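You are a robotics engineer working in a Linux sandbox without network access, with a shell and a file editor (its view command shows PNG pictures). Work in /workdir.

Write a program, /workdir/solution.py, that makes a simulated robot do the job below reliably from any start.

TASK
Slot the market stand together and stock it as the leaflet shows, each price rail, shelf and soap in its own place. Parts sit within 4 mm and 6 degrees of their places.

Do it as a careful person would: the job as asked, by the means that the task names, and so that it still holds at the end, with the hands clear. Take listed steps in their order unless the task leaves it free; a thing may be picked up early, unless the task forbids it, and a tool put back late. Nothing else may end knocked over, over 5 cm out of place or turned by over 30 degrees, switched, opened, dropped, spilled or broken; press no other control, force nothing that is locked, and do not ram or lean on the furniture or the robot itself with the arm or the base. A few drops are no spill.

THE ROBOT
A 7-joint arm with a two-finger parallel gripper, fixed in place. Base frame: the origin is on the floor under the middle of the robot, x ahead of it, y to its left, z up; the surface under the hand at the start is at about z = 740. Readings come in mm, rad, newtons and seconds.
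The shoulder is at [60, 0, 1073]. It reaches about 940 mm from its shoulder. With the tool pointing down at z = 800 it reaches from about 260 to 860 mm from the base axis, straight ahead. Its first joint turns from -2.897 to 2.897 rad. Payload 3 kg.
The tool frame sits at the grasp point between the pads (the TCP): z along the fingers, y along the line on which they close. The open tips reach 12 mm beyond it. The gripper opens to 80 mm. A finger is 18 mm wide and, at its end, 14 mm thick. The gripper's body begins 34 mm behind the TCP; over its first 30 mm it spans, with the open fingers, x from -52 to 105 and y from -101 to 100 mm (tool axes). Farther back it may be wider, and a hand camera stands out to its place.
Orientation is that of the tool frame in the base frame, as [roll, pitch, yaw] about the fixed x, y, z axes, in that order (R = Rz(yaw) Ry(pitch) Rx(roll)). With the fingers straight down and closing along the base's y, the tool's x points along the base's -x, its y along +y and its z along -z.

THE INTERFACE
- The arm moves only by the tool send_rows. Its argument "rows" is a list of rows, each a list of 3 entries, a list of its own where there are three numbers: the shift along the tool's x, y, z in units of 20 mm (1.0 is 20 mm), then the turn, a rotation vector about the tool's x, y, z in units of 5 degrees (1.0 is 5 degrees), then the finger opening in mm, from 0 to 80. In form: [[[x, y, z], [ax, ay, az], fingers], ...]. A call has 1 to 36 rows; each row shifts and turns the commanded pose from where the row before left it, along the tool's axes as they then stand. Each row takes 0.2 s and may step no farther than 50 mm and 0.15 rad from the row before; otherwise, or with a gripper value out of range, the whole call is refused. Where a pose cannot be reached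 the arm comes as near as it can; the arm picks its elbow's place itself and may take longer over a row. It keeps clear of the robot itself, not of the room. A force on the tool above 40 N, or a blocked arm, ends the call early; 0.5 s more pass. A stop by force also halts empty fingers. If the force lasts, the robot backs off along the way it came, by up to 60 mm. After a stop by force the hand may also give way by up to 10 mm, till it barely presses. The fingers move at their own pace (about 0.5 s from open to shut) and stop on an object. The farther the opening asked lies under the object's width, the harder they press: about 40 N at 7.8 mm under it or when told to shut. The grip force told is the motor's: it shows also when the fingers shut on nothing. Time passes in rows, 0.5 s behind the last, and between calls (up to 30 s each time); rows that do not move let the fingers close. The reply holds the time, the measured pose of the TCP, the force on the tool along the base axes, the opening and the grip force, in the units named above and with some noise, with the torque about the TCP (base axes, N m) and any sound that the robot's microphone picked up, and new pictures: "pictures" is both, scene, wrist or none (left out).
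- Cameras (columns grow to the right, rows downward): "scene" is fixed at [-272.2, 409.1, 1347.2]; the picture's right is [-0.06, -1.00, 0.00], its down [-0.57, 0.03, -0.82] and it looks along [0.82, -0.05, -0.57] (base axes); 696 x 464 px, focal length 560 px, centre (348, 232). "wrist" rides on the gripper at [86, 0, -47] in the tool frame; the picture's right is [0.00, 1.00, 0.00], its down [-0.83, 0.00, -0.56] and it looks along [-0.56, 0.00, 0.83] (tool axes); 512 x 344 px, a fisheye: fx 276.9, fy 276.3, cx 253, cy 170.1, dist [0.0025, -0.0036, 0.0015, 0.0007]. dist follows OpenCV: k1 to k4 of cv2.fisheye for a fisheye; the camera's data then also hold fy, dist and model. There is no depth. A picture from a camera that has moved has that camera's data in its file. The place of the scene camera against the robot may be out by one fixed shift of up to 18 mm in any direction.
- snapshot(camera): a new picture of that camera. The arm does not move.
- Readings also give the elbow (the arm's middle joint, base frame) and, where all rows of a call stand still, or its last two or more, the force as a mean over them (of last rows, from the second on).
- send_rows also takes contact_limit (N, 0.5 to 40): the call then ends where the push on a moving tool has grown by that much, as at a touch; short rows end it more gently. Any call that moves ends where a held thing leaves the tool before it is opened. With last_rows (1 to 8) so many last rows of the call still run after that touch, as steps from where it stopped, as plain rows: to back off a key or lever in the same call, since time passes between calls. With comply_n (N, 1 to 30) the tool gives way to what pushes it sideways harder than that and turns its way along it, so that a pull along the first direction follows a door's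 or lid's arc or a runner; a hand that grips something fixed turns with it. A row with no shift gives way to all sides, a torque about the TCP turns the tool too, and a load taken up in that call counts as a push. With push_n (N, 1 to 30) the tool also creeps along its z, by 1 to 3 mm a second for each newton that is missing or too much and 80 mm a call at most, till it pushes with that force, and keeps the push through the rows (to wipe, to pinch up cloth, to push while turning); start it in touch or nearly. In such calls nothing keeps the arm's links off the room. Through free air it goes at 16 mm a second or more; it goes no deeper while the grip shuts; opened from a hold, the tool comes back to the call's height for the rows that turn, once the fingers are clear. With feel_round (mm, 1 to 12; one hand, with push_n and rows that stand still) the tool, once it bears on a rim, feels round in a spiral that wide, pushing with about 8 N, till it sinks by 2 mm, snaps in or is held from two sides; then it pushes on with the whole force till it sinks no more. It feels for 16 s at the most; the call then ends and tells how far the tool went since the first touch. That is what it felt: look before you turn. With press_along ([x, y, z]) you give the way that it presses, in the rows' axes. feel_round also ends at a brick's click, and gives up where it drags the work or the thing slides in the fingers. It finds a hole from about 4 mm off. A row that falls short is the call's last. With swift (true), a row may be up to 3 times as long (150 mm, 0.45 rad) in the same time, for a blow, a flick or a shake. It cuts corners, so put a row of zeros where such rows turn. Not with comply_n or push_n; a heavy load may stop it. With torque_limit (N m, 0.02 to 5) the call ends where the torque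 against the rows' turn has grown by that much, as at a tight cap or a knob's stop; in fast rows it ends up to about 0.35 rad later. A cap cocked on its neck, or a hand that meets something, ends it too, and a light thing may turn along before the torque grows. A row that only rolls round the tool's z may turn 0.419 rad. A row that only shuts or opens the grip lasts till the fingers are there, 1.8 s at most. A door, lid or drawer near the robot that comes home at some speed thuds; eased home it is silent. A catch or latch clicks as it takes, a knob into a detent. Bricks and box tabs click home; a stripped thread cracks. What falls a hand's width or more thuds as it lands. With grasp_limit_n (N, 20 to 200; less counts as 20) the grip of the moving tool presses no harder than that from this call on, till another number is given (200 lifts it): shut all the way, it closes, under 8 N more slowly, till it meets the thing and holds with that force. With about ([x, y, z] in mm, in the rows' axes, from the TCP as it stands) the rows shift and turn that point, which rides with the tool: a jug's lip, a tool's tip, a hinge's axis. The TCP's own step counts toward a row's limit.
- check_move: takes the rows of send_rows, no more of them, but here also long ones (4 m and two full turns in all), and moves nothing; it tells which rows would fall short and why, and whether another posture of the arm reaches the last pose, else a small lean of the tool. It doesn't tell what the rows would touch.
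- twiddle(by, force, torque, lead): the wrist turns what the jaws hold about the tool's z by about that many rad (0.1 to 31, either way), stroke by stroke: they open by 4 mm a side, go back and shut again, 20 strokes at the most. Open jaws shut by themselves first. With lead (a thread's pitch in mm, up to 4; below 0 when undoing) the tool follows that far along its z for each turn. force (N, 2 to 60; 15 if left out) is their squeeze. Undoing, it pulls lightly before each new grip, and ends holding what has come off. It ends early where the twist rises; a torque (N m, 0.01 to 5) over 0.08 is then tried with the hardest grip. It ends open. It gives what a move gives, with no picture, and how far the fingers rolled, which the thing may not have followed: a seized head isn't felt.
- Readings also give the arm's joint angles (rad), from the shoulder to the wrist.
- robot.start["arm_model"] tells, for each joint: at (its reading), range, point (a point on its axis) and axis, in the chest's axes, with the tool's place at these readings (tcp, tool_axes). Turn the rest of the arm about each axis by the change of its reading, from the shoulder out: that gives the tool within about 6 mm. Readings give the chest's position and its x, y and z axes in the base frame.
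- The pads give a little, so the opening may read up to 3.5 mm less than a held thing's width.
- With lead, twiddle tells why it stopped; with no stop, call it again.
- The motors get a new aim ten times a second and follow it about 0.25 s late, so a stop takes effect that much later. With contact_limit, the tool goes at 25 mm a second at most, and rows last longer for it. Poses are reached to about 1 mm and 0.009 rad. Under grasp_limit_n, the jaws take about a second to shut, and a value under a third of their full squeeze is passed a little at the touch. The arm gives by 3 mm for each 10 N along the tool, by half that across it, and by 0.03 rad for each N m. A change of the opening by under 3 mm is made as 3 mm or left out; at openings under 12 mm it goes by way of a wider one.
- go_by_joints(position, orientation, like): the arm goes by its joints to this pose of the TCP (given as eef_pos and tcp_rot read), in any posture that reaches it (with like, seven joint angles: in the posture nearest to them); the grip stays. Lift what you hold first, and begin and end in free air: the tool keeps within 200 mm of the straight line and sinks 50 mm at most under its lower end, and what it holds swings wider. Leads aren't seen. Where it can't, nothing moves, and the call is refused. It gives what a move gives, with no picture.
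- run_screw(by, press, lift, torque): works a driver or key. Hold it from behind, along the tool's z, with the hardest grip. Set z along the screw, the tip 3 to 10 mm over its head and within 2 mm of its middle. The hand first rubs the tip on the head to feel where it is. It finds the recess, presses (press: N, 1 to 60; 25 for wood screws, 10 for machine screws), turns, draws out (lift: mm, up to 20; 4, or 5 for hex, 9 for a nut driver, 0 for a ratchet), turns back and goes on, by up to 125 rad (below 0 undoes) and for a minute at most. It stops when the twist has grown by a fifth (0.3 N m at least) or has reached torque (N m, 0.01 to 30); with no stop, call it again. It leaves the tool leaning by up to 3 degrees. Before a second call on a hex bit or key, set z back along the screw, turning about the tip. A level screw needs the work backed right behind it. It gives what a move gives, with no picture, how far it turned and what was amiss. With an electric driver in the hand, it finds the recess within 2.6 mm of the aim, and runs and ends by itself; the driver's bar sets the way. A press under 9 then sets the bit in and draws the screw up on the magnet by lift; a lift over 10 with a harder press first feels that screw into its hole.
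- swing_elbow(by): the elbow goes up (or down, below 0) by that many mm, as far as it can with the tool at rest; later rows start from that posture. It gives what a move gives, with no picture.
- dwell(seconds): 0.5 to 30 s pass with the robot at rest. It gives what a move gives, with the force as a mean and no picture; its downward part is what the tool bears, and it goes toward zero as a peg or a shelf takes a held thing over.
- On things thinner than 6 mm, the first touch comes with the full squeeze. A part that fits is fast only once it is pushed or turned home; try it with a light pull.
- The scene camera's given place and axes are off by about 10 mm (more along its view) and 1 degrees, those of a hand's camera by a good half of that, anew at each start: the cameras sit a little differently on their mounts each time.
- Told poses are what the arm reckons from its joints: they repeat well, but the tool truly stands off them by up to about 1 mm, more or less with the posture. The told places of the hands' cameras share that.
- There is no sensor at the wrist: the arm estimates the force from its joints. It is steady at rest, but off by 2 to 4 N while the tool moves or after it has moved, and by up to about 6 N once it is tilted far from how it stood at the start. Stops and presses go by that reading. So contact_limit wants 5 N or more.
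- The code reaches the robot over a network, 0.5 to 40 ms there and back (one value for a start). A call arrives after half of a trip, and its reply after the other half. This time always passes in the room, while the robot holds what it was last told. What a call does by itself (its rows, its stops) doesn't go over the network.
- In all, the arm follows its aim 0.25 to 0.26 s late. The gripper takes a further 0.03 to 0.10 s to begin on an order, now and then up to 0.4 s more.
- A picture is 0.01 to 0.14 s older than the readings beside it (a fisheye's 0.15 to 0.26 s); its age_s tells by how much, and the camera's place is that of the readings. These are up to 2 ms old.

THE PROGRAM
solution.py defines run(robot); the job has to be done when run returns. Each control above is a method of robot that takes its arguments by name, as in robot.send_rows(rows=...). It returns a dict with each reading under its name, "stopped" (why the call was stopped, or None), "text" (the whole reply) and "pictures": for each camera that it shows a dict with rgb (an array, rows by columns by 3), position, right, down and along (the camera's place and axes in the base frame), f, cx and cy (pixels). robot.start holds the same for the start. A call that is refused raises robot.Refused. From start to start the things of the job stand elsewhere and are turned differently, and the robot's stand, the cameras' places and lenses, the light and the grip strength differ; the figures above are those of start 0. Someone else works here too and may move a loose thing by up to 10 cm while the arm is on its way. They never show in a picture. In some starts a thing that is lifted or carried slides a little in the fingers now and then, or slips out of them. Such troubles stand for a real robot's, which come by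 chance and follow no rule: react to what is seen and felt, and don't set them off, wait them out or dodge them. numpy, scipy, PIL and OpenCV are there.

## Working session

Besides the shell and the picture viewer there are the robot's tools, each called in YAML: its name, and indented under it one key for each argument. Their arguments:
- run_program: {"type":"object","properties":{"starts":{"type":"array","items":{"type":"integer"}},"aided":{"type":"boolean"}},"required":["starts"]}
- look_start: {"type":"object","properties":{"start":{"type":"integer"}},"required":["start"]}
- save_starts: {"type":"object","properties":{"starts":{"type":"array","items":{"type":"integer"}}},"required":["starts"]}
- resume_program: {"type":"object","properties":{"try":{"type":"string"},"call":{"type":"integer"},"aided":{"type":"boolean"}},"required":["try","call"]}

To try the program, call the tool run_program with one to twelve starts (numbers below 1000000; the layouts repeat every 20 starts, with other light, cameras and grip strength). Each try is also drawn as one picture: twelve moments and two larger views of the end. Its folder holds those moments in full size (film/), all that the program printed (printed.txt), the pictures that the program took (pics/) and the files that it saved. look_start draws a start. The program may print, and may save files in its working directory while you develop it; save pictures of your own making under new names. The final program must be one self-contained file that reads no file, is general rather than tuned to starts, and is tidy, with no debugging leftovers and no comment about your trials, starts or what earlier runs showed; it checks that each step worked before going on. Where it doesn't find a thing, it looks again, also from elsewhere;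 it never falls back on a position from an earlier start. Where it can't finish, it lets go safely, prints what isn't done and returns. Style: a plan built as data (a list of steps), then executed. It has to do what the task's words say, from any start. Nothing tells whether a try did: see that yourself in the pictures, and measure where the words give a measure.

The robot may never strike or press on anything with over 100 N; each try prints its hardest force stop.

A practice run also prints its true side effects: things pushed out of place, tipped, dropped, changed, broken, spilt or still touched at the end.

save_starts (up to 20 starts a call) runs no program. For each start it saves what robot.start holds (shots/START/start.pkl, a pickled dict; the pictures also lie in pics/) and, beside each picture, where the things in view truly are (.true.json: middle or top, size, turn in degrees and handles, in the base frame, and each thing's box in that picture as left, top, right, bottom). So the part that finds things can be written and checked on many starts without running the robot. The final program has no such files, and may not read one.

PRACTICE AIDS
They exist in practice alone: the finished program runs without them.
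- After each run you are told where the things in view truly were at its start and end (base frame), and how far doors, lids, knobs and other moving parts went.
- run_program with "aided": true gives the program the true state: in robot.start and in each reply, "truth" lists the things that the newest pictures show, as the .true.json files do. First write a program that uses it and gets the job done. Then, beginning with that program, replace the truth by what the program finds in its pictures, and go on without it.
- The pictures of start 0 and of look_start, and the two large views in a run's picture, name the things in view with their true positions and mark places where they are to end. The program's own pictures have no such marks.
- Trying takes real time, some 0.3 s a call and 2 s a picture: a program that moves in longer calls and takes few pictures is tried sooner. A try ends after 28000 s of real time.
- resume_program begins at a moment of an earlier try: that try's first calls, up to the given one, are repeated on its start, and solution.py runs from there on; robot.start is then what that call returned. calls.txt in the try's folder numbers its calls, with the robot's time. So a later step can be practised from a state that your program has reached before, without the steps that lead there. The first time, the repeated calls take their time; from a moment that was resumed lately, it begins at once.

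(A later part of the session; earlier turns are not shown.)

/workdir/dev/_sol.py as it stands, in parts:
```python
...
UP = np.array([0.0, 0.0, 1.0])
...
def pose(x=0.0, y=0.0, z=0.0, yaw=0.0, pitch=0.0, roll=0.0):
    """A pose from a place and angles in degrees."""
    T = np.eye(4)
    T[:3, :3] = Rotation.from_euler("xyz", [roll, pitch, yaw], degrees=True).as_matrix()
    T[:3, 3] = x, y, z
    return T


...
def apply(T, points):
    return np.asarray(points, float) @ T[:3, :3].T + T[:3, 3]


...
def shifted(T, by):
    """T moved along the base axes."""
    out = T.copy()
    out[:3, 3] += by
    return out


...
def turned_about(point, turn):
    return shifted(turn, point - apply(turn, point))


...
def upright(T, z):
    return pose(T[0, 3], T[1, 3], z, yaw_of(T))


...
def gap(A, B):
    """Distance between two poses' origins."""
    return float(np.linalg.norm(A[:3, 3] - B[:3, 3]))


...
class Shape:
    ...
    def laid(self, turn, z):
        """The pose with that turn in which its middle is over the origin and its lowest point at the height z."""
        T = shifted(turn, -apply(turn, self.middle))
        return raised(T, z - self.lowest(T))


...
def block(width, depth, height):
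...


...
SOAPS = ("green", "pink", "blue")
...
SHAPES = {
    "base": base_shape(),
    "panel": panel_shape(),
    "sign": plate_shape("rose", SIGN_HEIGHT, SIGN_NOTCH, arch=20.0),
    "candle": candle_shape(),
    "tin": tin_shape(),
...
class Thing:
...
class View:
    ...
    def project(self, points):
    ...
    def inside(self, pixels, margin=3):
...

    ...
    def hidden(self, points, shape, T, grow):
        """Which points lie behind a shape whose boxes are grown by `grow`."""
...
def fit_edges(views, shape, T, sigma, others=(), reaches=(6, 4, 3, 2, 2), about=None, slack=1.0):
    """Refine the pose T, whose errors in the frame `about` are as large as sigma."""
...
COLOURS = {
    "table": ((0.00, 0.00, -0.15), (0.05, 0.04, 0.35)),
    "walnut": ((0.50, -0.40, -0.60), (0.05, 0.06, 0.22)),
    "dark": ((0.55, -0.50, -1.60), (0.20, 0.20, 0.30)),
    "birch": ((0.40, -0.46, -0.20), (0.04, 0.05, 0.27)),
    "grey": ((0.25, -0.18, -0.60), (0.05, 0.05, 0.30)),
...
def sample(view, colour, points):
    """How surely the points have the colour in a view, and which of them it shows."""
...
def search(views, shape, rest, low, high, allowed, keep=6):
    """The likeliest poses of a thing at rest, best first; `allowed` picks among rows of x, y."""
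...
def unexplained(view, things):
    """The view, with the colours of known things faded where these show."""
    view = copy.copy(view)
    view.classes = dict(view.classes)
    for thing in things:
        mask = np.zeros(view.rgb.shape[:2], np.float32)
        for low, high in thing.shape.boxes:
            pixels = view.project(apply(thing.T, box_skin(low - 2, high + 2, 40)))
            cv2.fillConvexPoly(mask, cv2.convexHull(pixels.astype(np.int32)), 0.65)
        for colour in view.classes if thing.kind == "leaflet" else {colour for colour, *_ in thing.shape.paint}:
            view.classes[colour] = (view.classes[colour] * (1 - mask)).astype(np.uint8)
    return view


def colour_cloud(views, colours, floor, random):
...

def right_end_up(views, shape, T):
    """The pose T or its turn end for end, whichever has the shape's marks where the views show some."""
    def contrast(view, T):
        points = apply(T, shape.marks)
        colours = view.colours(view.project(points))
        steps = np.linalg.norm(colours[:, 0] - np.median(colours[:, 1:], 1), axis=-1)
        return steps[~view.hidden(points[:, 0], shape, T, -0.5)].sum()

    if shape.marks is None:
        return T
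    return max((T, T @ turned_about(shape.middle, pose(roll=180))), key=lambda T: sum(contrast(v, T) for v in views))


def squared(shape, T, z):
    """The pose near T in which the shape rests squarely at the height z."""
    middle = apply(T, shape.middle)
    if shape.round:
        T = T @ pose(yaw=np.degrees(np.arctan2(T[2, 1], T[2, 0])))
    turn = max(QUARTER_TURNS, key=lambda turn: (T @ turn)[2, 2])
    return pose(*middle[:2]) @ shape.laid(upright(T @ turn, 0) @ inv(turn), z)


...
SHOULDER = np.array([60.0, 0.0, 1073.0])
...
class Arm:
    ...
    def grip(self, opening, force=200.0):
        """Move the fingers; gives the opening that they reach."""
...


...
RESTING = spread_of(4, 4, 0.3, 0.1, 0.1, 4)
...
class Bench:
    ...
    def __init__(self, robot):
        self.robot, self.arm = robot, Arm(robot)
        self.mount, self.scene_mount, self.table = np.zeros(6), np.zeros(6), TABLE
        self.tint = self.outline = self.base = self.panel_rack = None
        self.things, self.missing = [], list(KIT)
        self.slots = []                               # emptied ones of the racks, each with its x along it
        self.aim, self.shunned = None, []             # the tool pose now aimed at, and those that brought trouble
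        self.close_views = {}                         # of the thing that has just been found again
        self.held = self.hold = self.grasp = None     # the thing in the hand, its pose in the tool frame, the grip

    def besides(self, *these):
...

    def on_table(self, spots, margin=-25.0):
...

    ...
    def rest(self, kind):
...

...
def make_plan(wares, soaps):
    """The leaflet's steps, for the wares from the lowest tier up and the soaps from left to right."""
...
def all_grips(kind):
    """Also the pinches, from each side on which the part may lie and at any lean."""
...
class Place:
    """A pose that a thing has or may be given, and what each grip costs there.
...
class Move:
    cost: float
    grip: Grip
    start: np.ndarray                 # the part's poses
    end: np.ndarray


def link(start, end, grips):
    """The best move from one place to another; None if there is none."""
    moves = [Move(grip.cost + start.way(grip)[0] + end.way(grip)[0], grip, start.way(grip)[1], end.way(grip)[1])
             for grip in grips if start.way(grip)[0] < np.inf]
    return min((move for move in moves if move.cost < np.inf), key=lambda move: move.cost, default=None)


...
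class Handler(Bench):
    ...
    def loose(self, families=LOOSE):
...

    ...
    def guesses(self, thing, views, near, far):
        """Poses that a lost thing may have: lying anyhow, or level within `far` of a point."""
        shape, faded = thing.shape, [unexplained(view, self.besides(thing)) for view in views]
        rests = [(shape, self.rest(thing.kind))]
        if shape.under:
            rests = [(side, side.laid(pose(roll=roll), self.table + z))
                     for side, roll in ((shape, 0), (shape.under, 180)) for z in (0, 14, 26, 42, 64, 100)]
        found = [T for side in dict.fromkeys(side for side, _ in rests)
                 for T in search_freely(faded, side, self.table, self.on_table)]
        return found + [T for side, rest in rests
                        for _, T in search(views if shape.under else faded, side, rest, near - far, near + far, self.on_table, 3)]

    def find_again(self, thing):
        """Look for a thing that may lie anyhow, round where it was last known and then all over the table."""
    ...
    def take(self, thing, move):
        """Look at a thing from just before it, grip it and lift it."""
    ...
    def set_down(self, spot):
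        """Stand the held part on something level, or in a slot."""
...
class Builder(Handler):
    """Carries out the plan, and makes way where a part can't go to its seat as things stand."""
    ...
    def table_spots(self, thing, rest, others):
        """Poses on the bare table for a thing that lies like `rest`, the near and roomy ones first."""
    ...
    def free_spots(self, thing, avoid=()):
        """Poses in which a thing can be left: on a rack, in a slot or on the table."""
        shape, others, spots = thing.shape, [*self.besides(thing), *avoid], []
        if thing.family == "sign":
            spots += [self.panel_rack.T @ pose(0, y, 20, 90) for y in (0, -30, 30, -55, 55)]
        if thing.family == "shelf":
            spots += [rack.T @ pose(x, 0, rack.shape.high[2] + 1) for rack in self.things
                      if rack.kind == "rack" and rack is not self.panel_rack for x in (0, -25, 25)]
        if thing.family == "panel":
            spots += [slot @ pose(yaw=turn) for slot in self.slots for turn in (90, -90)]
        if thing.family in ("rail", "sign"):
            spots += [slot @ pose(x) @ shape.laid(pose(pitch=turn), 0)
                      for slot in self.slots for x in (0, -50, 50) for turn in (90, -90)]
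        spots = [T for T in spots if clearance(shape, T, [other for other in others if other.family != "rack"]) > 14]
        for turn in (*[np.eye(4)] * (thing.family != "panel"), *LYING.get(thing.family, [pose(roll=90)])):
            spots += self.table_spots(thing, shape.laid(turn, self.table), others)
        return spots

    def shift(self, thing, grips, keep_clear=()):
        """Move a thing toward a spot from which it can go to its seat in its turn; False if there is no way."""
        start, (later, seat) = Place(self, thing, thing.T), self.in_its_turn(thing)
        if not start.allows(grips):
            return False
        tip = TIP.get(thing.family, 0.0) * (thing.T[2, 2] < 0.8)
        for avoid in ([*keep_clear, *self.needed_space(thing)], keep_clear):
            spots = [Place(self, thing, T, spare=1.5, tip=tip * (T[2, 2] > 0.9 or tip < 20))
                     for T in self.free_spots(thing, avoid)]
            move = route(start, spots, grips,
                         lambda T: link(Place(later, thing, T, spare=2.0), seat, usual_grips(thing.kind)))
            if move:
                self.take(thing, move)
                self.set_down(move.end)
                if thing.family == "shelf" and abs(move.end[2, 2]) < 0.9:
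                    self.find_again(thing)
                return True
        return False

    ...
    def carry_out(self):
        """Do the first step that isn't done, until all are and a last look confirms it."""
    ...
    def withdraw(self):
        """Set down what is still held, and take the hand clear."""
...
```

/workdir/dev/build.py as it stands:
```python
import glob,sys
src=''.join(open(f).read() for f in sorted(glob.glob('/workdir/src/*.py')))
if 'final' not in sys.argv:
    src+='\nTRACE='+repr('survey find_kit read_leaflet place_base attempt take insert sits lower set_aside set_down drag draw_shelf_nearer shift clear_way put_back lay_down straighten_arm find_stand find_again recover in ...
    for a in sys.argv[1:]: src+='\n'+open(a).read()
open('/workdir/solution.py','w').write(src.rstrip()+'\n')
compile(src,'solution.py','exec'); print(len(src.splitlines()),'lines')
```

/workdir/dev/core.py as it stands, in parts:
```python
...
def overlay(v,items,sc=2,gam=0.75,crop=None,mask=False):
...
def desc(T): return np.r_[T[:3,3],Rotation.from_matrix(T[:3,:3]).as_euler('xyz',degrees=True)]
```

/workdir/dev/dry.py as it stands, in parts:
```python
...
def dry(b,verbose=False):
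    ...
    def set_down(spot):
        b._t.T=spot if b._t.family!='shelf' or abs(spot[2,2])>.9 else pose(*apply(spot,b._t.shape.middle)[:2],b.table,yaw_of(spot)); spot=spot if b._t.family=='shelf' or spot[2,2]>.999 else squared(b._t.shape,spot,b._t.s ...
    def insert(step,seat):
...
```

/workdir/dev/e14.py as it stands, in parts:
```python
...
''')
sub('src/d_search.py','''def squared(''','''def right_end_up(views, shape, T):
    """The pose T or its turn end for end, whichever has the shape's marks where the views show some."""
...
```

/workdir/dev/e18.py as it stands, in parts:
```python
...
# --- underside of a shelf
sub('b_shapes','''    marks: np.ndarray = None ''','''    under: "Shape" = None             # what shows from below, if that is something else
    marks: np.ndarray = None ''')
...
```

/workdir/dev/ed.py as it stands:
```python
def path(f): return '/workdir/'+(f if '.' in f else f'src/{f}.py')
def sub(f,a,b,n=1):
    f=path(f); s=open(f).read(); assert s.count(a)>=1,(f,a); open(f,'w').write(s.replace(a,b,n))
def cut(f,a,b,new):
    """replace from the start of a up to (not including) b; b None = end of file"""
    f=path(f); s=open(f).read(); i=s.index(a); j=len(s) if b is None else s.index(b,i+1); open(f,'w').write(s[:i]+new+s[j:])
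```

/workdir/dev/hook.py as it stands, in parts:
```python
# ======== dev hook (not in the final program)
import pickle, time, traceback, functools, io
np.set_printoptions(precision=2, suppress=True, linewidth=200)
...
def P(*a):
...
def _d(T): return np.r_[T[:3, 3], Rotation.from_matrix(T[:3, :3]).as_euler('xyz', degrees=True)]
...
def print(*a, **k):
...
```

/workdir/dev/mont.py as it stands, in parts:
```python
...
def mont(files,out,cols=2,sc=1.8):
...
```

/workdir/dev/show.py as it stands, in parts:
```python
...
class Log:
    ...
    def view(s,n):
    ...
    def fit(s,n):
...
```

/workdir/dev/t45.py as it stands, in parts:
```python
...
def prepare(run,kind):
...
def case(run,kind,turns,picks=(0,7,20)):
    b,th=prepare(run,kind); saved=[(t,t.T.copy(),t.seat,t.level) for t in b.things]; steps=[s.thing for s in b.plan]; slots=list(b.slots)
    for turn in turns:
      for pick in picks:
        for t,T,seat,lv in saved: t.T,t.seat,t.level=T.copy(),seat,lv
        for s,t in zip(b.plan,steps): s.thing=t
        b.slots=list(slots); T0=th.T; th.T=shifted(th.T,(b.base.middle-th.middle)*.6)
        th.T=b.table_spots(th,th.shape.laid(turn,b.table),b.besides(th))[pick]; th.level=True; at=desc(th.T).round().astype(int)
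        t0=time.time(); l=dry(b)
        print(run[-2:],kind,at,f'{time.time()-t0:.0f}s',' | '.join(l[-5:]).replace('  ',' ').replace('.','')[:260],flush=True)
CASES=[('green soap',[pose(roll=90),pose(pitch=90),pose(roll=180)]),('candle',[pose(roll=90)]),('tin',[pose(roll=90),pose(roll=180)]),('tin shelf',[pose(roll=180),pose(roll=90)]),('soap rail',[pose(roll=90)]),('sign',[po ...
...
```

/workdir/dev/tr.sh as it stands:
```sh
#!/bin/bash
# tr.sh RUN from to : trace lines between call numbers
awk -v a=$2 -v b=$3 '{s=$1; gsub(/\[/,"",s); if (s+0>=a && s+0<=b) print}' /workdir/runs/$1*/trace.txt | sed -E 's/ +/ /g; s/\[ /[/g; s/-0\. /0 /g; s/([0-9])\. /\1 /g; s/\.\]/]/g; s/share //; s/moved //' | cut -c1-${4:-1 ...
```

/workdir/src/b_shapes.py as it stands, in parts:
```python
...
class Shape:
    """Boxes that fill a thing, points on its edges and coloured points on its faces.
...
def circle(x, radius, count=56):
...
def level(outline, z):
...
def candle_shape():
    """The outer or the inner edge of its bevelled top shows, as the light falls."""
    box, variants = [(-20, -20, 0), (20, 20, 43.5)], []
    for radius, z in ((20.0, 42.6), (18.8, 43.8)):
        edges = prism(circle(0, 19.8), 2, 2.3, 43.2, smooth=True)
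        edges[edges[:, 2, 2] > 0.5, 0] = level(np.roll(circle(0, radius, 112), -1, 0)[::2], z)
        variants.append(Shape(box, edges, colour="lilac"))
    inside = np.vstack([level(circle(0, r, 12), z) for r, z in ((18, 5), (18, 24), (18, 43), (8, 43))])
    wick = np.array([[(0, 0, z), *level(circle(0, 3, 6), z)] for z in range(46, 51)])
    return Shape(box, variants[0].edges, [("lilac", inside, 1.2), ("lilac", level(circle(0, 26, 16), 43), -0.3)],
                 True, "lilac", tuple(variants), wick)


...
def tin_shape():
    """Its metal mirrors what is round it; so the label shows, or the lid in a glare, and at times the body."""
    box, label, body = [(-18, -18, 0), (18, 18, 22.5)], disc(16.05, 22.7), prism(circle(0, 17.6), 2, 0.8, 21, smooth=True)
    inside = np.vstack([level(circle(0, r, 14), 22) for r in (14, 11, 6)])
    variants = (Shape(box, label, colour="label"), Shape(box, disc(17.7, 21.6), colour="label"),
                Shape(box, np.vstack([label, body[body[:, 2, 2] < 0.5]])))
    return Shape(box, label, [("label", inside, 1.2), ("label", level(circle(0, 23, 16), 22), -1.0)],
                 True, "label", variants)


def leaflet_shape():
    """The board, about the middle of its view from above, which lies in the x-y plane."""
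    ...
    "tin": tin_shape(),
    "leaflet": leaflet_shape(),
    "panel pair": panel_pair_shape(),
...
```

```bash
cd /workdir/dev; cat > e20.py <<'EOF'
from ed import *
sub('i_job','''            spots += [rack.T @ pose(x, 0, rack.shape.high[2] + 1) for rack in self.things
                      if rack.kind == "rack" and rack is not self.panel_rack for x in (0, -25, 25)]''','''            racks = [rack for rack in self.things if rack.kind == "rack" and rack is not self.panel_rack]
            spots += [rack.T @ pose(x) @ shape.laid(pose(roll=roll), rack.shape.high[2] + 1)
                      for roll in (0, 180) for rack in racks for x in (0, -25, 25)]''')
sub('g_grips','''    start: np.ndarray                 # the part's poses
    end: np.ndarray
''','''    start: np.ndarray                 # the part's poses: when gripped, when let go and when it has settled
    end: np.ndarray
    rest: np.ndarray
''')
sub('g_grips','''    moves = [Move(grip.cost + start.way(grip)[0] + end.way(grip)[0], grip, start.way(grip)[1], end.way(grip)[1])
''','''    moves = [Move(grip.cost + start.way(grip)[0] + end.way(grip)[0], grip, start.way(grip)[1], end.way(grip)[1], end.T)
''')
sub('i_job','''                if thing.family == "shelf" and abs(move.end[2, 2]) < 0.9:
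                    self.find_again(thing)
''','''                if move.end[2] @ move.rest[2] < 0.8:
                    thing.T = move.rest
                    self.find_again(thing)
''')
EOF
python e20.py; python - <<'EOF'
import re
s=open('dry.py').read(); i=s.index("        b._t.T=spot if"); j=s.index("b._t.level=")
s=s[:i]+"        b._t.T=b._m.rest; "+s[j:]
open('dry.py','w').write(s)
EOF
(timeout 550 python t53.py 017_start49 017_start47 > /tmp/a.txt 2>&1 &) ; timeout 550 python t53.py 017_start60 017_start53; sleep 20; cat /tmp/a.txt
```

```text
60 tin shelf home [412 605 762 180   0 -40] 6s ASIDE tin shelf(41,L45,r700)[679 164 861  0 70 129] | tsh17 | FAIL OK
60 tin shelf on other [382 552 771 180   0 -30] 4s ASIDE tin shelf(42,L45,r639)[679 164 861  0 70 129] | tsh17 | FAIL OK
60 tin shelf edge [415 608 779  90   0 -40] 4s ASIDE tin shelf(30,L0,r704)[714 95 776 70  0 -51] | tsh17 | FAIL OK
60 soap shelf home [ 464  666  762 -180    0  -40] 13s ASIDE soap shelf(18,L0,r779)[ 727 106 761 -180  0 129] | ASIDE soap shelf(41,L45,r675)[679 164 861  0 -70 -51] | ssh17 | FAIL OK
60 soap shelf on other [407 583 762 180   0 -30] 9s ASIDE soap shelf(23,L15,r678)[727 106 761 180  0 -51] | ASIDE soap shelf(41,L45,r675)[679 164 861  0 -70 -51] | ssh17 | FAIL OK
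60 soap shelf edge [466 669 779  90   0 -40] 3s ASIDE soap shelf(31,L0,r783)[714 95 776 70  0 -51] | ssh17 | FAIL OK
53 tin shelf home [336 661 763 180   0 -41] 4s ASIDE tin shelf(43,L45,r716)[772 176 861 -0 70 -44] | tsh17 | FAIL OK
53 tin shelf on other [305 609 771 180   0 -31] 4s ASIDE tin shelf(43,L45,r656)[772 176 861 -0 70 -44] | tsh17 | FAIL OK
53 tin shelf edge [339 664 780  90   0 -41] 3s ASIDE tin shelf(31,L0,r720)[728 240 777 70  0 136] | tsh17 | FAIL OK
53 soap shelf home [389 722 762 180   0 -41] 11s ASIDE soap shelf(20,L30,r793)[699 246 762 180  0 136] | ASIDE soap shelf(41,L45,r684)[772 176 861  0 -70 136] | ssh17 | FAIL OK
53 soap shelf on other [331 640 762 180   0 -31] 9s ASIDE soap shelf(23,L0,r695)[699 246 762 180  0 136] | ASIDE soap shelf(41,L45,r684)[772 176 861  0 -70 136] | ssh17 | FAIL OK
53 soap shelf edge [391 725 779  90   0 -41] 3s ASIDE soap shelf(31,L0,r797)[728 240 777 70  0 136] | ssh17 | FAIL OK
49 tin shelf home [ 274  600  763 -180    0  -45] 4s ASIDE tin shelf(41,L45,r637)[550 174 861  0 70 134] | tsh17 | FAIL OK
49 tin shelf on other [ 239  550  771 -180    0  -35] 4s ASIDE tin shelf(42,L45,r579)[550 174 861  0 70 134] | tsh17 | FAIL OK
49 tin shelf edge [277 603 780  90   0 -45] 3s ASIDE tin shelf(30,L0,r641)[591 108 777 70 -0 -46] | tsh17 | FAIL OK
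49 soap shelf home [330 657 763 180   0 -45] 11s ASIDE soap shelf(19,L0,r711)[603 120 762 180  0 -46] | ASIDE soap shelf(40,L45,r556)[550 174 861  0 -70 -46] | ssh17 | FAIL OK
49 soap shelf on other [267 579 763 180   0 -35] 9s ASIDE soap shelf(23,L0,r615)[603 120 762 180  0 -46] | ASIDE soap shelf(40,L45,r556)[550 174 861  0 -70 -46] | ssh17 | FAIL OK
49 soap shelf edge [333 660 779  90   0 -45] 3s ASIDE soap shelf(30,L0,r714)[591 108 777 70 -0 -46] | ssh17 | FAIL OK
47 tin shelf home [387 715 763 180   0 -35] 11s ASIDE tin shelf(19,L15,r787)[682 232 762 180  0 135] | ASIDE tin shelf(43,L45,r664)[629 286 861  0 -70 -45] | tsh17 | FAIL OK
47 tin shelf on other [361 661 772 180   0 -25] 4s ASIDE tin shelf(42,L45,r726)[629 286 861  0 70 135] | tsh17 | FAIL OK
47 tin shelf edge [389 719 780  90   0 -35] 3s ASIDE tin shelf(31,L0,r791)[694 243 777 70 -0 135] | tsh17 | FAIL OK
47 soap shelf home [ 433  781  763 -180    0  -35] 0s FAIL the soap shelf can't be reached
47 soap shelf on other [ 383  694  763 -180    0  -25] 10s ASIDE soap shelf(23,L0,r765)[682 232 762 180  0 -45] | ASIDE soap shelf(43,L45,r664)[629 286 861  0 -70 -45] | ssh17 | FAIL OK
47 soap shelf edge [435 784 779  90   0 -35] 0s FAIL the soap shelf can't be reached
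```

```bash
cd /workdir/dev; cat > e21.py <<'EOF'
from ed import *
sub('i_job','''            spots += [rack.T @ pose(x) @ shape.laid(pose(roll=roll), rack.shape.high[2] + 1)
                      for roll in (0, 180) for rack in racks for x in (0, -25, 25)]''','''            inner_first = sorted(racks, key=lambda rack: -sum(gap(rack.T, other.T) < 40 for other in racks))
            spots += [rack.T @ shape.laid(pose(roll=roll), rack.shape.high[2] + 1) for roll in (0, 180) for rack in inner_first]''')
EOF
python e21.py; cat > mkresume.py <<'EOF'
"""python mkresume.py RUN 'lost kind' x y UNTIL [unseat kinds...] -> resume.py (state from the run's final log)"""
from state import *
import base64
G=Log(sys.argv[1]); L=G.L
S=dict(things=[(k,T.tolist(),None if seat is None else seat.tolist(),None if bx is None else bx.tolist()) for k,T,seat,bx in L['things']],mount=L['mount'].tolist(),scene_mount=L['scene_mount'].tolist(),tint=L['tint'].tolist(),table=float(L['table']),outline=L['outline'].tolist(),
  slots=[(T@pose(0,0,0,90*(k=='panel'))).tolist() for k,T,_,_ in L['survey'] if k.split()[-1] in('rail','sign','panel')],lost=sys.argv[2],at=[float(x) for x in sys.argv[3:5]],until=int(sys.argv[5]))
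open('resume.py','w').write(f'''
_S={S!r}
def _run(robot):
    b=Builder(robot); b.mount[:]=_S['mount']; b.scene_mount[:]=_S['scene_mount']; b.tint=np.array(_S['tint']); b.table=_S['table']; b.outline=ConvexHull(_S['outline']); b.missing=[]
    for k,T,seat,bx in _S['things']:
        b.things.append(Thing(k,SHAPES[k] if k!='rack' else block(*np.diff(np.array(bx)[0],axis=0)[0]),np.array(T),None if seat is None else np.array(seat)))
    b.panel_rack=next(t for t in b.things if t.kind=='rack' and t.shape.high[2]==20); b.base=b.things[0]; b.plan=make_plan(('tin','soap','candle'),SOAPS); b.slots=[np.array(T) for T in _S['slots']]
    for s in b.plan:
        for t in b.things:
            if t.kind==s.kind and t.seat is not None and gap(t.seat,s.seat)<1: s.thing=t
    lost=min((t for t in b.things if t.kind==_S['lost'] and t.seat is None),key=lambda t:t.level); lost.T=pose(*_S['at'],b.table)
    b.arm.opening=robot.start['opening']; att=b.attempt
    def attempt(step):
        if b.plan.index(step)>=_S['until']: raise SystemError('until')
        att(step)
    b.attempt=attempt
    try: b.find_again(lost)
    except Trouble as e: print(e)
    b.carry_out(); b.withdraw()
''')
EOF
python mkresume.py 017_start49 "tin shelf" 330 480 7; cd ..; python dev/build.py dev/resume.py; sed -n 322,330p runs/017_start49/calls.txt | cut -c1-150
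```

```text
2288 lines
322 492.5 s send_rows
323 494.4 s send_rows
324 496.2 s send_rows
325 497.1 s send_rows
326 498.2 s send_rows
327 499.8 s send_rows
328 505.3 s send_rows
329 506.4 s send_rows
330 507.6 s send_rows
```

resume_program:
  try: "017_start49"
  call: 327

```text
start 49: the program crashed; ended at 804 s after 172 calls; force stops 0; side effects: none; picture: runs/018_start49/film.png
truly, at the start (base frame, mm): stand base middle [496.0, 421.0, 750.0], turned 115.0 degrees; stepped side panel middle [669.0, 266.0, 839.0], turned -60.0 degrees; stepped side panel middle [694.0, 221.0, 839.0], turned -60.0 degrees; price rail middle [555.0, 75.0, 761.0], turned -46.0 degrees; price rail middle [579.0, 98.0, 761.0], turned -46.0 degrees; price rail middle [532.0, 52.0, 761.0], turned -46.0 degrees; arched sign middle [603.0, 121.0, 784.0], turned -46.0 degrees; tin shelf middle [273.0, 601.0, 758.0], turned -45.0 degrees; soap shelf middle [329.0, 658.0, 758.0], turned -45.0 degrees; candle shelf middle [217.0, 544.0, 758.0], turned -45.0 degrees; balm tin middle [145.0, 512.0, 751.0], turned -123.0 degrees; guest soap middle [244.0, 322.0, 763.0], turned -57.0 degrees; balm tin middle [162.0, 391.0, 751.0], turned -86.0 degrees; guest soap middle [177.0, 720.0, 763.0], turned 71.0 degrees; balm tin middle [257.0, 388.0, 751.0], turned 131.0 degrees; guest soap middle [417.0, 163.0, 763.0], turned -77.0 degrees
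truly, at the end (base frame, mm): stand base middle [497.0, 422.0, 750.0], turned 115.0 degrees; stepped side panel middle [538.0, 335.0, 840.0], turned -65.0 degrees; stepped side panel middle [456.0, 508.0, 840.0], turned -65.0 degrees; price rail middle [424.0, 387.0, 779.0], turned -65.0 degrees; price rail middle [471.0, 409.0, 819.0], turned -65.0 degrees; price rail middle [518.0, 431.0, 859.0], turned -65.0 degrees; arched sign middle [729.0, 270.0, 800.0], turned -150.0 degrees; tin shelf middle [438.0, 394.0, 800.0], turned 115.0 degrees; soap shelf middle [485.0, 417.0, 840.0], turned -65.0 degrees; candle shelf middle [217.0, 544.0, 758.0], turned -45.0 degrees; balm tin middle [145.0, 512.0, 751.0], turned -123.0 degrees; guest soap middle [244.0, 322.0, 763.0], turned -57.0 degrees; balm tin middle [162.0, 391.0, 751.0], turned -86.0 degrees; guest soap middle [177.0, 720.0, 763.0], turned 71.0 degrees; balm tin middle [257.0, 388.0, 751.0], turned 131.0 degrees; guest soap middle [417.0, 163.0, 763.0], turned -77.0 degrees
solution.py:2177: UserWarning: Gimbal lock detected. Setting third angle to zero since it is not possible to uniquely determine all angles.
  if isinstance(a, Move): return f'{a.cost:.1f} {_short(a.grip)} {_short(a.start)}->{_short(a.end)}'
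Traceback (most recent call last):
  File "solution.py", line 2266, in run
    _LOG.update(scene_mount=b.scene_mount, mount=b.mount, tint=b.tint, table=b.table, things=[(t.kind, t.T, t.seat, t.shape.boxes if t.kind == 'rack' else None) for t in b.things], outline=b.outline and b.outline.points[b.outline.vertices], scene=robot.start['pictures']['scene'])
                                                                                                                                                                                                                                                       ~~~~~~~~~~~~~~~~~~~~~~~^^^^^^^^^
KeyError: 'scene'
```

```bash
cd /workdir; sed -i "s/scene=robot.start\['pictures'\]\['scene'\])/scene=robot.start['pictures'].get('scene'))/; s/^import pickle, time, traceback, functools, io/import pickle, time, traceback, functools, io, warnings; warnings.filterwarnings('ignore', 'Gimbal')/" dev/hook.py; ls runs/018_start49 runs/018_start49/film; python - <<'EOF'
import cv2,glob,numpy as np
fs=sorted(glob.glob('/workdir/runs/018_start49/film/*'))
ims=[cv2.resize(cv2.imread(f),(400,267)) for f in fs[:12]]
cv2.imwrite('/workdir/v/show.png',np.vstack([np.hstack(ims[i:i+3]) for i in (3,6,9)]))
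EOF
```

```text
runs/018_start49:
calls.txt
film
film.png
pics
printed.txt
shots.pkl
solution.py

runs/018_start49/film:
00_0s.png
01_38s.png
02_89s.png
03_129s.png
04_179s.png
05_248s.png
06_309s.png
07_430s.png
08_591s.png
09_732s.png
10_774s.png
11_804s.png
```

View /workdir/v/show.png

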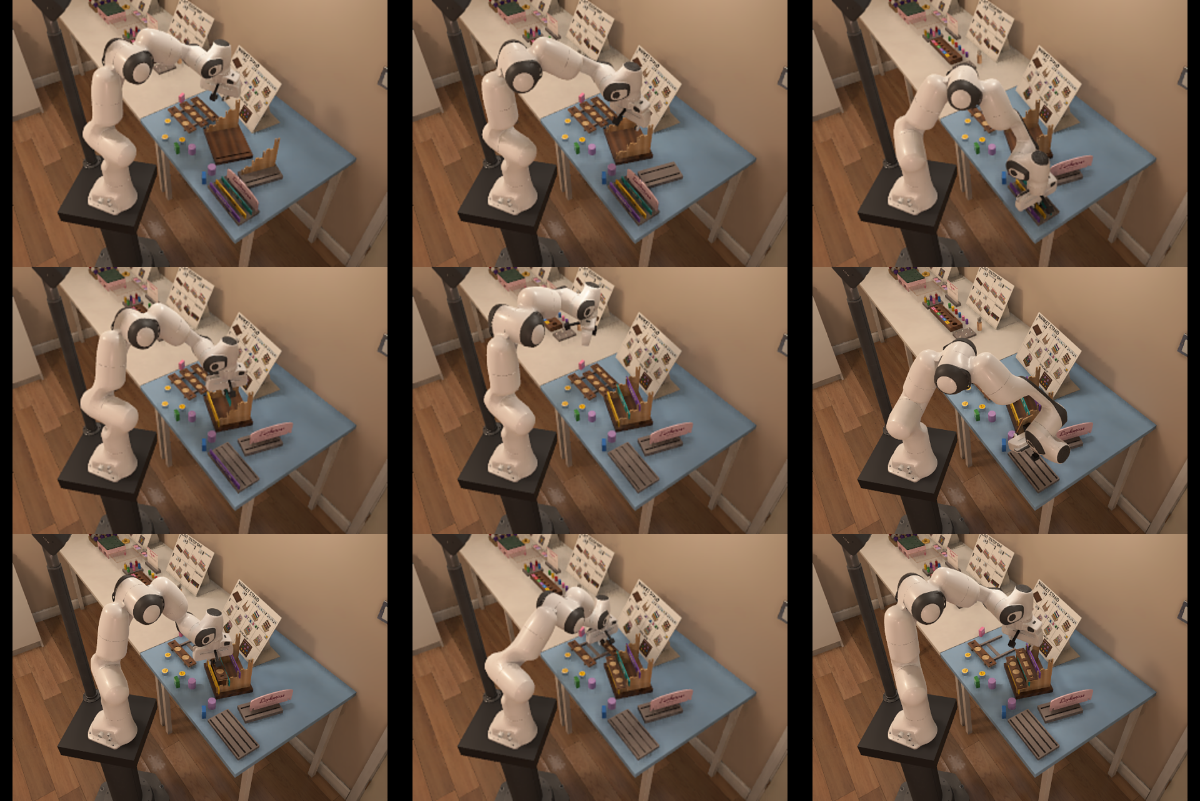

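```bash
cd /workdir/dev; cat > t54.py <<'EOF'
"""Planner: a plate lying flat at places along its carry.  python t54.py RUN kind..."""
from t45 import *
run=sys.argv[1]
for kind in sys.argv[2:]:
    b,th=prepare(run,kind); saved=[(t,t.T.copy(),t.seat,t.level) for t in b.things]; steps=[s.thing for s in b.plan]; slots=list(b.slots); T0=th.T
    for share,pick,turn in ((0,0,90),(.3,0,-90),(.6,0,90),(.5,2,-90)):
        for t,T,seat,lv in saved: t.T,t.seat,t.level=T.copy(),seat,lv
        for s,t in zip(b.plan,steps): s.thing=t
        b.slots=list(slots); lie=pose(pitch=turn) if kind=='panel' else pose(roll=turn)
        if share==0 and kind!='panel': th.T=upright(T0,0)@pose(0,0)@th.shape.laid(lie,b.table+(20 if kind=='sign' else 12)); th.level=True
        else:
            th.T=shifted(T0,(b.base.middle-apply(T0,th.shape.middle))*share*[1,1,0])
            sp=[T for T in b.table_spots(th,th.shape.laid(lie,b.table),b.besides(th)) if np.linalg.norm(apply(T,th.shape.middle)[:2]-SHOULDER[:2])<760]
            if len(sp)<=pick: continue
            th.T=sp[pick]
        at=desc(th.T).round().astype(int); t0=time.time(); l=dry(b)
        print(run[-2:],kind,at,f'{time.time()-t0:.0f}s',' | '.join(l[-5:]).replace('  ',' ').replace('.','')[:240],flush=True)
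EOF
(timeout 560 python t54.py 017_start53 "candle rail" sign panel > /tmp/a.txt 2>&1 &) ; timeout 560 python t54.py 017_start60 "candle rail" sign panel; cat /tmp/a.txt
```

```text
60 candle rail [663  54 755  90   0 -51] 11s ASIDE candle rail(18,L45,r606)[ 737  93 856 -129  90  0] | ASIDE candle rail(22,L60,r684)[435 315 740  0  0 160] | cra24 | FAIL OK
60 sign [823 307 763  90   0  29] 6s FAIL the sign can't be reached
53 candle rail [660 169 755  90   0 -44] 8s ASIDE candle rail(23,L45,r623)[742 362 856 64 -90  0] | ASIDE candle rail(17,L45,r772)[555 135 740  0  0 -40] | cra24 | FAIL OK
53 candle rail [559 122 743 -90   0 -40] 9s ASIDE candle rail(21,L45,r514)[789 340 856 116 90  0] | ASIDE candle rail(17,L45,r804)[570 120 740  0  0 -40] | cra24 | FAIL OK
53 candle rail [566 163 743  90   0 -40] 9s ASIDE candle rail(23,L45,r532)[742 362 856 64 -90  0] | ASIDE candle rail(17,L45,r772)[555 135 740  0  0 -40] | cra24 | FAIL OK
53 candle rail [589  92 743 -90   0 -40] 9s ASIDE candle rail(22,L45,r537)[742 362 856 64 -90  0] | ASIDE candle rail(17,L45,r772)[555 135 740  0  0 -40] | cra24 | FAIL OK
53 sign [768 447 763  90   0  64] 7s ASIDE sign(29,L30,r837)[ 718 311 856 -116 -90  0] | ASIDE sign(15,L0,r728)[746 201 856 -44 -90  0] | ssi72 | FAIL OK
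```

```bash
cd /workdir/dev; cat > e22.py <<'EOF'
from ed import *
sub('d_search','''    view.classes = dict(view.classes)
    for thing in things:
''','''    view.classes = dict(view.classes, known=view.classes["table"])
    for thing in things:
''')
sub('d_search','''(view.classes[colour] * (1 - mask)).astype(np.uint8)
    return view
''','''(view.classes[colour] * (1 - mask)).astype(np.uint8)
        view.classes["known"] = np.where(mask > 0, np.uint8(255), view.classes["known"])
    return view
''')
sub('d_search','''"""The view, with the colours of known things faded where these show."""''','''"""The view, with the colours of known things faded where these show; they and the table are "known"."""''')
sub('d_search','''        for colour in view.classes if thing.kind == "leaflet" else''','''        for colour in (*COLOURS, "label") if thing.kind == "leaflet" else''')
cut('d_search','def right_end_up','def squared','''def right_end_up(views, shape, T):
    """The pose T or its turn end for end, whichever has the shape's marks where the views show some."""
    def marked(view, T):
        points = apply(T, shape.marks)
        if shape.colour == "label":
            signs = sample(view, "yellow", points[:, 0])[0] + (sample(view, "label", points[:, 0])[0] - 0.7) / 2
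        else:
            colours = view.colours(view.project(points))
            signs = np.linalg.norm(colours[:, 0] - np.median(colours[:, 1:], 1), axis=-1)
        return signs[~view.hidden(points[:, 0], shape, T, -0.5)].sum()

    if shape.marks is None:
        return T
    return max((T, T @ turned_about(shape.middle, pose(roll=180))), key=lambda T: sum(marked(v, T) for v in views))


''')
sub('b_shapes','''                 True, "label", variants)
''','''                 True, "label", variants, marks=inside[:, None] + UP / 2)


def blot_shape():
    """Anything of a tin's size on the bare table."""
    paint = [("known", np.vstack([level(circle(0, r, 8), 16) for r in (5, 11)]), -1.0), ("known", level(circle(0, 36, 16), 8), 1.0)]
    return Shape([(-18, -18, 0), (18, 18, 22)], np.zeros((0, 6, 3)), paint, True)
''')
sub('b_shapes','''True, "lilac", tuple(variants), wick)''','''True, "lilac", tuple(variants), marks=wick)''')
sub('b_shapes','''    "leaflet": leaflet_shape(),''','''    "blot": blot_shape(),
    "leaflet": leaflet_shape(),''')
sub('h_hand','''        return found + [T for side, rest in rests
''','''        if thing.kind == "tin":
            blots = search(faded, SHAPES["blot"], pose(z=self.table), near - far, near + far, lambda at: self.on_table(at, 5), 3)
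            turns = [np.eye(4), *(pose(yaw=yaw, roll=90) for yaw in range(0, 180, 20))]
            found += [T @ shape.laid(turn, 0) for score, T in blots if score > 0.4 for turn in turns]
        return found + [T for side, rest in rests
''')
EOF
python e22.py; grep -n "marks\b" ../src/b_shapes.py | head; python - <<'EOF'
s=open('/workdir/dev/mkresume.py').read()
s=s.replace("G=Log(sys.argv[1]); L=G.L\n","G=Log(sys.argv[1]); L=G.L\nL['things']=[(L['survey'][i] if t[0] in sys.argv[6:] else t) for i,t in enumerate(L['things'])]\n")
s=s.replace("""    lost=min(""","""    if 'experiment' in globals(): b.arm.opening=robot.start['opening']; experiment(b); b.carry_out(); return b.withdraw()
    lost=min(""")
open('/workdir/dev/mkresume.py','w').write(s)
open('/workdir/dev/x3.py','w').write('''
def experiment(b):
    """Lay one tin on its rim and turn another over; then look for them."""
    tins=b.loose(('tin',))
    def lay(t,turn,tip=0.,want=None):
        start=Place(b,t,t.T)
        for T in b.table_spots(t,t.shape.laid(turn,b.table),b.besides(t)):
            m=link(start,Place(b,t,T,spare=1.5,tip=tip),all_grips('tin'))
            if m and (want is None or want(T)): b.take(t,m); b.set_down(m.end); return True
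        P('NO WAY')
    lay(tins[0],pose(roll=90),15.)
    lay(tins[1],pose(roll=90),15.,lambda T:any(link(Place(b,tins[1],T,spare=1.5),Place(b,tins[1],U,spare=1.5,tip=15.),all_grips('tin')) for U in b.table_spots(tins[1],tins[1].shape.laid(pose(roll=180),b.table),b.besides(tins[1]))[:6])) and lay(tins[1],pose(roll=180),15.)
    for t in tins[:2]:
        P('TRUE',_d(t.T).round(1)); t.T=shifted(upright(t.T,b.table),[25,20,0])
        try: b.find_again(t)
        except Trouble as e: print(e)
        P('FOUND',_d(t.T).round(1),t.level)
''')
EOF
./tr.sh 017_start60 0 900 100 | grep "attempt tin$" | head -2; python mkresume.py 017_start60 tin 0 0 17 tin; cd ..; python dev/build.py dev/resume.py dev/x3.py
```

```text
31:    marks: np.ndarray = None          # rows of a point that marks its top end, and plain points beside that
216:                 [(colour, inside, 1.2), (colour, beside, -0.3)], colour=colour, marks=scallops)
229:                 True, "lilac", tuple(variants), marks=wick)
247:                 True, "label", variants, marks=inside[:, None] + UP / 2)
[683 999s] attempt tin
[723 1052s] attempt tin
2322 lines
```

resume_program:
  try: "017_start60"
  call: 683

```text
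start 60: the program ran to its end; ended at 1161 s after 99 calls; force stops 0; side effects: none; picture: runs/019_start60/film.png
truly, at the start (base frame, mm): stand base middle [605.0, 392.0, 750.0], turned -45.0 degrees; stepped side panel middle [782.0, 270.0, 839.0], turned -61.0 degrees; stepped side panel middle [808.0, 224.0, 839.0], turned -61.0 degrees; price rail middle [676.0, 65.0, 761.0], turned -51.0 degrees; price rail middle [701.0, 86.0, 761.0], turned -51.0 degrees; price rail middle [650.0, 44.0, 761.0], turned -51.0 degrees; arched sign middle [727.0, 107.0, 784.0], turned -51.0 degrees; tin shelf middle [412.0, 606.0, 758.0], turned -40.0 degrees; soap shelf middle [463.0, 668.0, 758.0], turned -40.0 degrees; candle shelf middle [361.0, 545.0, 758.0], turned -40.0 degrees; balm tin middle [222.0, 569.0, 751.0], turned -122.0 degrees; guest soap middle [513.0, 241.0, 763.0], turned 46.0 degrees; balm tin middle [288.0, 470.0, 751.0], turned -145.0 degrees; guest soap middle [321.0, 410.0, 763.0], turned -113.0 degrees; balm tin middle [402.0, 388.0, 751.0], turned 75.0 degrees; guest soap middle [437.0, 275.0, 763.0], turned 119.0 degrees
truly, at the end (base frame, mm): stand base middle [606.0, 392.0, 750.0], turned -46.0 degrees; stepped side panel middle [540.0, 462.0, 840.0], turned -46.0 degrees; stepped side panel middle [672.0, 322.0, 840.0], turned -46.0 degrees; price rail middle [547.0, 336.0, 779.0], turned -46.0 degrees; price rail middle [585.0, 372.0, 819.0], turned -46.0 degrees; price rail middle [623.0, 408.0, 859.0], turned -46.0 degrees; arched sign middle [662.0, 446.0, 941.0], turned -46.0 degrees; tin shelf middle [559.0, 347.0, 800.0], turned -46.0 degrees; soap shelf middle [597.0, 384.0, 840.0], turned -46.0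 degrees; candle shelf middle [635.0, 419.0, 880.0], turned -46.0 degrees; balm tin middle [222.0, 569.0, 751.0], turned -122.0 degrees; guest soap middle [555.0, 428.0, 863.0], turned -46.0 degrees; balm tin middle [279.0, 467.0, 758.0], turned -43.0 degrees; guest soap middle [597.0, 384.0, 863.0], turned 134.0 degrees; balm tin middle [391.0, 391.0, 758.0], turned -81.0 degrees; guest soap middle [638.0, 340.0, 863.0], turned 133.0 degrees
                                                ~~~^^^^^^^^^^^^^^^^^^^^^^^^^^^^
  File "solution.py", line 2314, in lay
    if m and (want is None or want(T)): b.take(t,m); b.set_down(m.end); return True
                                        ~~~~~~^^^^^
  File "solution.py", line 2204, in g
    try: r = f(self, *a, **k)
             ~^^^^^^^^^^^^^^^
  File "solution.py", line 1766, in take
    raise Trouble(f"the {thing.kind} isn't where it was")
<run_path>.Trouble: the tin isn't where it was

done 14/17 calls 99 pics 19 real 165s cpu 31s mem 450
```

```bash
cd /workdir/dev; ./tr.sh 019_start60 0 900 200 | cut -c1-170
```

```text
[0 999s] take tin 22.4 grip[0 0 20 0 52 180] [402.6 386.8 739.7 0 0 -29.9]->[405.7 392.8 757.2 0 75 -170 ]
[0 999s] straighten_arm
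[5 1011s] fit#0 tin [v0] 0.96 n 54 [0.8 -0.9 -0.1 0 0 0 ]
[8 1014s] fit#1 tin [v0,v1] 0.96 n 107 [0.2 0.2 -0.1 0 0 0.1]
[10 1018s] feel free end-goal [0.2 -0.8 -0.2] F [2.8, 1.0, 3.3]
[16 1023s] grip (0, 25) -> 34.8 21.8 F [2.8, -0.5, 2.7]
[17 1025s] set_down [405.7 392.8 757.2 0 75 -170 ]
[21 1033s] fit#2 tin HELD [v2,v3] 0.84 n 59 [-0.8 -0.4 -1.4 0 4.9 0 ]
[22 1036s] feel free end-goal [0 0.4 0 ] F [1.8, 1.5, 1.2]
[25 1037s] fit#3 tin HELD [v4,v5] 0.89 n 62 [0 -0.1 -0.3 0 -0.5 0 ]
[25 1037s] lower [405.7 392.8 757.2 0 75 -170 ] 4.0
[30 1043s] feel TOUCH end-goal [0.7 0 2.8] F [0.7, 2.4, 2.2]
[30 1043s] -> lower True
[35 1048s] take tin 26.6 grip[0 0 20 0 60 0] [288.8 467.9 740 0 0 165 ]->[274.8 452.8 757.2 0 -75 -130 ]
[35 1048s] straighten_arm
[42 1071s] fit#4 tin [v6] 0.84 n 77 [-1.2 0.9 0 0 0 -0.4]
[45 1074s] fit#5 tin [v6,v7] 0.85 n 95 [-0.3 -0.8 -0.2 0 0 0.1]
[47 1078s] feel free end-goal [-0.2 0.7 -0.1] F [2.2, -0.2, 6.3]
[53 1084s] grip (0, 25) -> 35.0 20.6 F [5.3, -0.4, 13.0]
[54 1086s] set_down [274.8 452.8 757.2 0 -75 -130 ]
[58 1092s] fit#6 tin HELD [v8,v9] 0.95 n 62 [-0.8 0.2 -1.6 0 7.9 0 ]
[59 1094s] feel free end-goal [-0.5 0.3 0 ] F [0.6, 2.0, 2.3]
[62 1095s] fit#7 tin HELD [v10,v11] 0.82 n 55 [-0.3 0.2 -0.1 0 -0.1 0 ]
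[62 1095s] lower [274.8 452.8 757.2 0 -75 -130 ] 4.0
[67 1102s] feel free end-goal [0.3 1.1 1.1] F [1.0, 0.4, 6.5]
[67 1102s] -> lower True
[72 1107s] take tin 22.4 grip[0 0 12 180 -67 0] [275.2 453.3 757.8 -130 -90 0 ]->[291.3 463.9 766.2 -180 -15 170 ]
[72 1107s] straighten_arm
[79 1125s] fit#8 tin [v12] 0.55 n 36 [-1.8 -1.5 0 0 0 -6.8]
[79 1125s] find_again tin
[90 1140s] fit#9 tin [v13,v14,v15] 0.73 n 99 [0.4 -0.4 -0.9 -2.2 1.2 1.6]
[90 1140s] fit#10 tin [v13,v14,v15] 0.78 n 99 [0.4 -0.5 -0.8 -1.5 3.2 0.5]
[90 1140s] fit#11 tin [v13,v14,v15] 0.78 n 104 [0.2 -0.2 -0.7 -1.2 -2.2 2.9]
[99 1161s] fit#12 tin [v16,v17,v18] 0.80 n 139 [0 -0.2 0.1 0.4 1.9 -0.4]
[99 1161s] fit#13 tin [v16,v17,v18] 0.80 n 137 [0 0 0 -0.1 -1.3 0.1]
[99 1161s] fit#14 tin [v16,v17,v18] 0.59 n 35 [0.6 -0.8 -0.6 -4.3 5.9 -5.1]
[99 1161s] Traceback (most recent call last):
 File "solution.py", line 2277, in run
 try: _run(_Proxy(robot))
 ~~~~^^^^^^^^^^^^^^^
 File "solution.py", line 2295, in _run
 if 'experiment' in globals(): b.arm.opening=robot.start['opening']; experiment(b); b.carry_out(); return b.withdraw()
 ~~~~~~~~~~^^^
 File "solution.py", line 2317, in experiment
 lay(tins[1],pose(roll=90),15.,lambda T:any(link(Place(b,tins[1],T,spare=1.5),Place(b,tins[1],U,spare=1.5,tip=15.),all_grips('tin')) for U in b.table_spots(tins[1],tins[1
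 ~~~^^^^^^^^^^^^^^^^^^^^^^^^^^^^
 File "solution.py", line 2314, in lay
 if m and (want is None or want(T)): b.take(t,m); b.set_down(m.end); return True
 ~~~~~~^^^^^
 File "solution.py", line 2204, in g
 try: r = f(self, *a, **k)
 ~^^^^^^^^^^^^^^^
 File "solution.py", line 1766, in take
 raise Trouble(f"the {thing.kind} isn't where it was")
<run_path>.Trouble: the tin isn't where it was
```

```bash
cd /workdir/dev; cat > t55.py <<'EOF'
from state import *
G=Log(sys.argv[1]); ims=[]
for a in sys.argv[2:]:
    f,shape,views,others=G.fit(int(a))
    for v in views:
        c=v.project(apply(f['T'],shape.middle)).astype(int); r=45
        x0,y0=np.clip(c-r,0,[512-2*r,344-2*r])
        sh=shape.variants[-1] if shape.variants else shape
        im=overlay(v,[(sh,f['T'],others)],sc=3,crop=[x0,y0,x0+2*r,y0+2*r]); cv2.putText(im,f'{a} v{v.n}',(5,20),0,0.6,(0,255,255),2); ims.append(im)
    print(a,[ (round(x.share,2),x.count,round(x.merit)) for x in (fit_edges(views,sh,f['T'],RESTING,others) for sh in shape.variants)])
mont(ims,'/workdir/v/show.png',4,1)
EOF
python t55.py 019_start60 8 11 12
```

```text
Traceback (most recent call last):
  File "/workdir/dev/t55.py", line 10, in <module>
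    print(a,[ (round(x.share,2),x.count,round(x.merit)) for x in (fit_edges(views,sh,f['T'],RESTING,others) for sh in shape.variants)])
                                        ~~~~~^^^^^^^^^
OverflowError: cannot convert float infinity to integer
```

View /workdir/v/show.png

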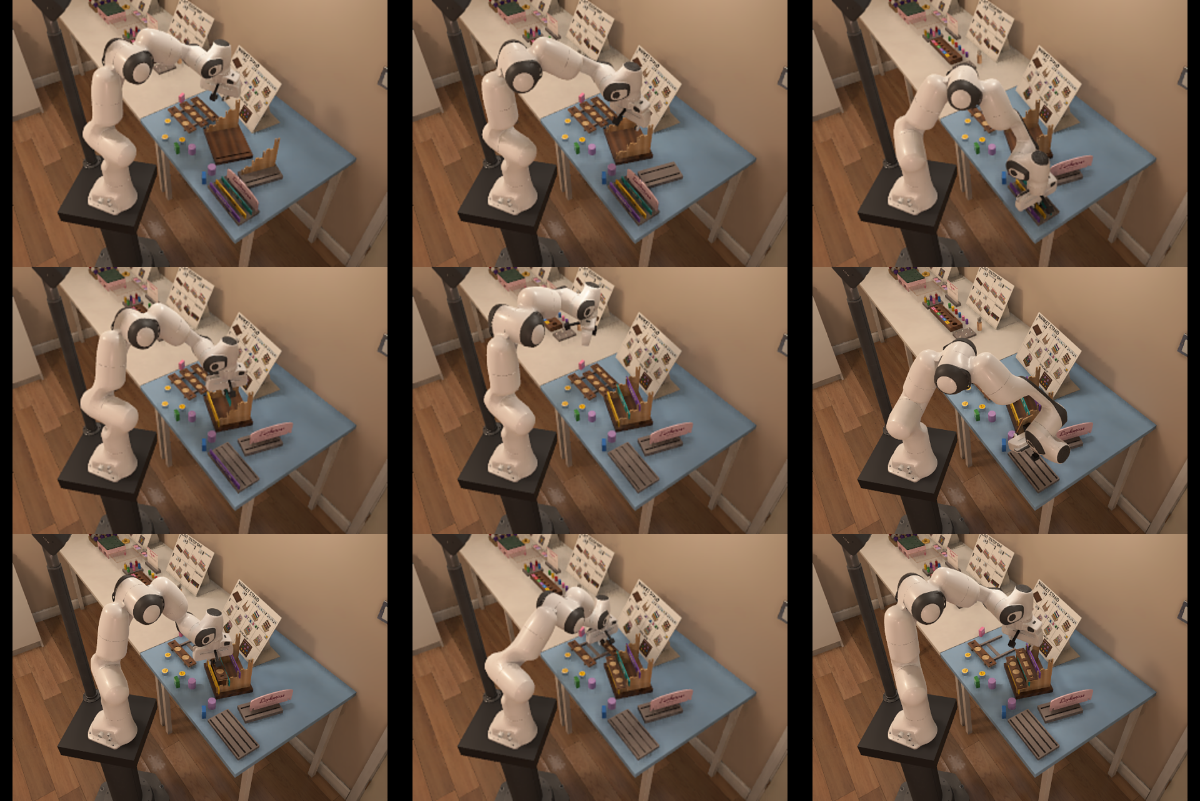

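```bash
cd /workdir/dev; sed -i 's/round(x.merit))/round(max(x.merit,-999)))/' t55.py; python t55.py 019_start60 8 11 12 && echo drawn
```

```text
8 [(0.0, 0, -999), (0.0, 0, -999), (0.56, 37, 0)]
11 [(0.0, 0, -999), (0.0, 0, -999), (0.74, 101, 46)]
12 [(0.0, 0, -999), (0.0, 0, -999), (0.77, 132, 59)]
drawn
```

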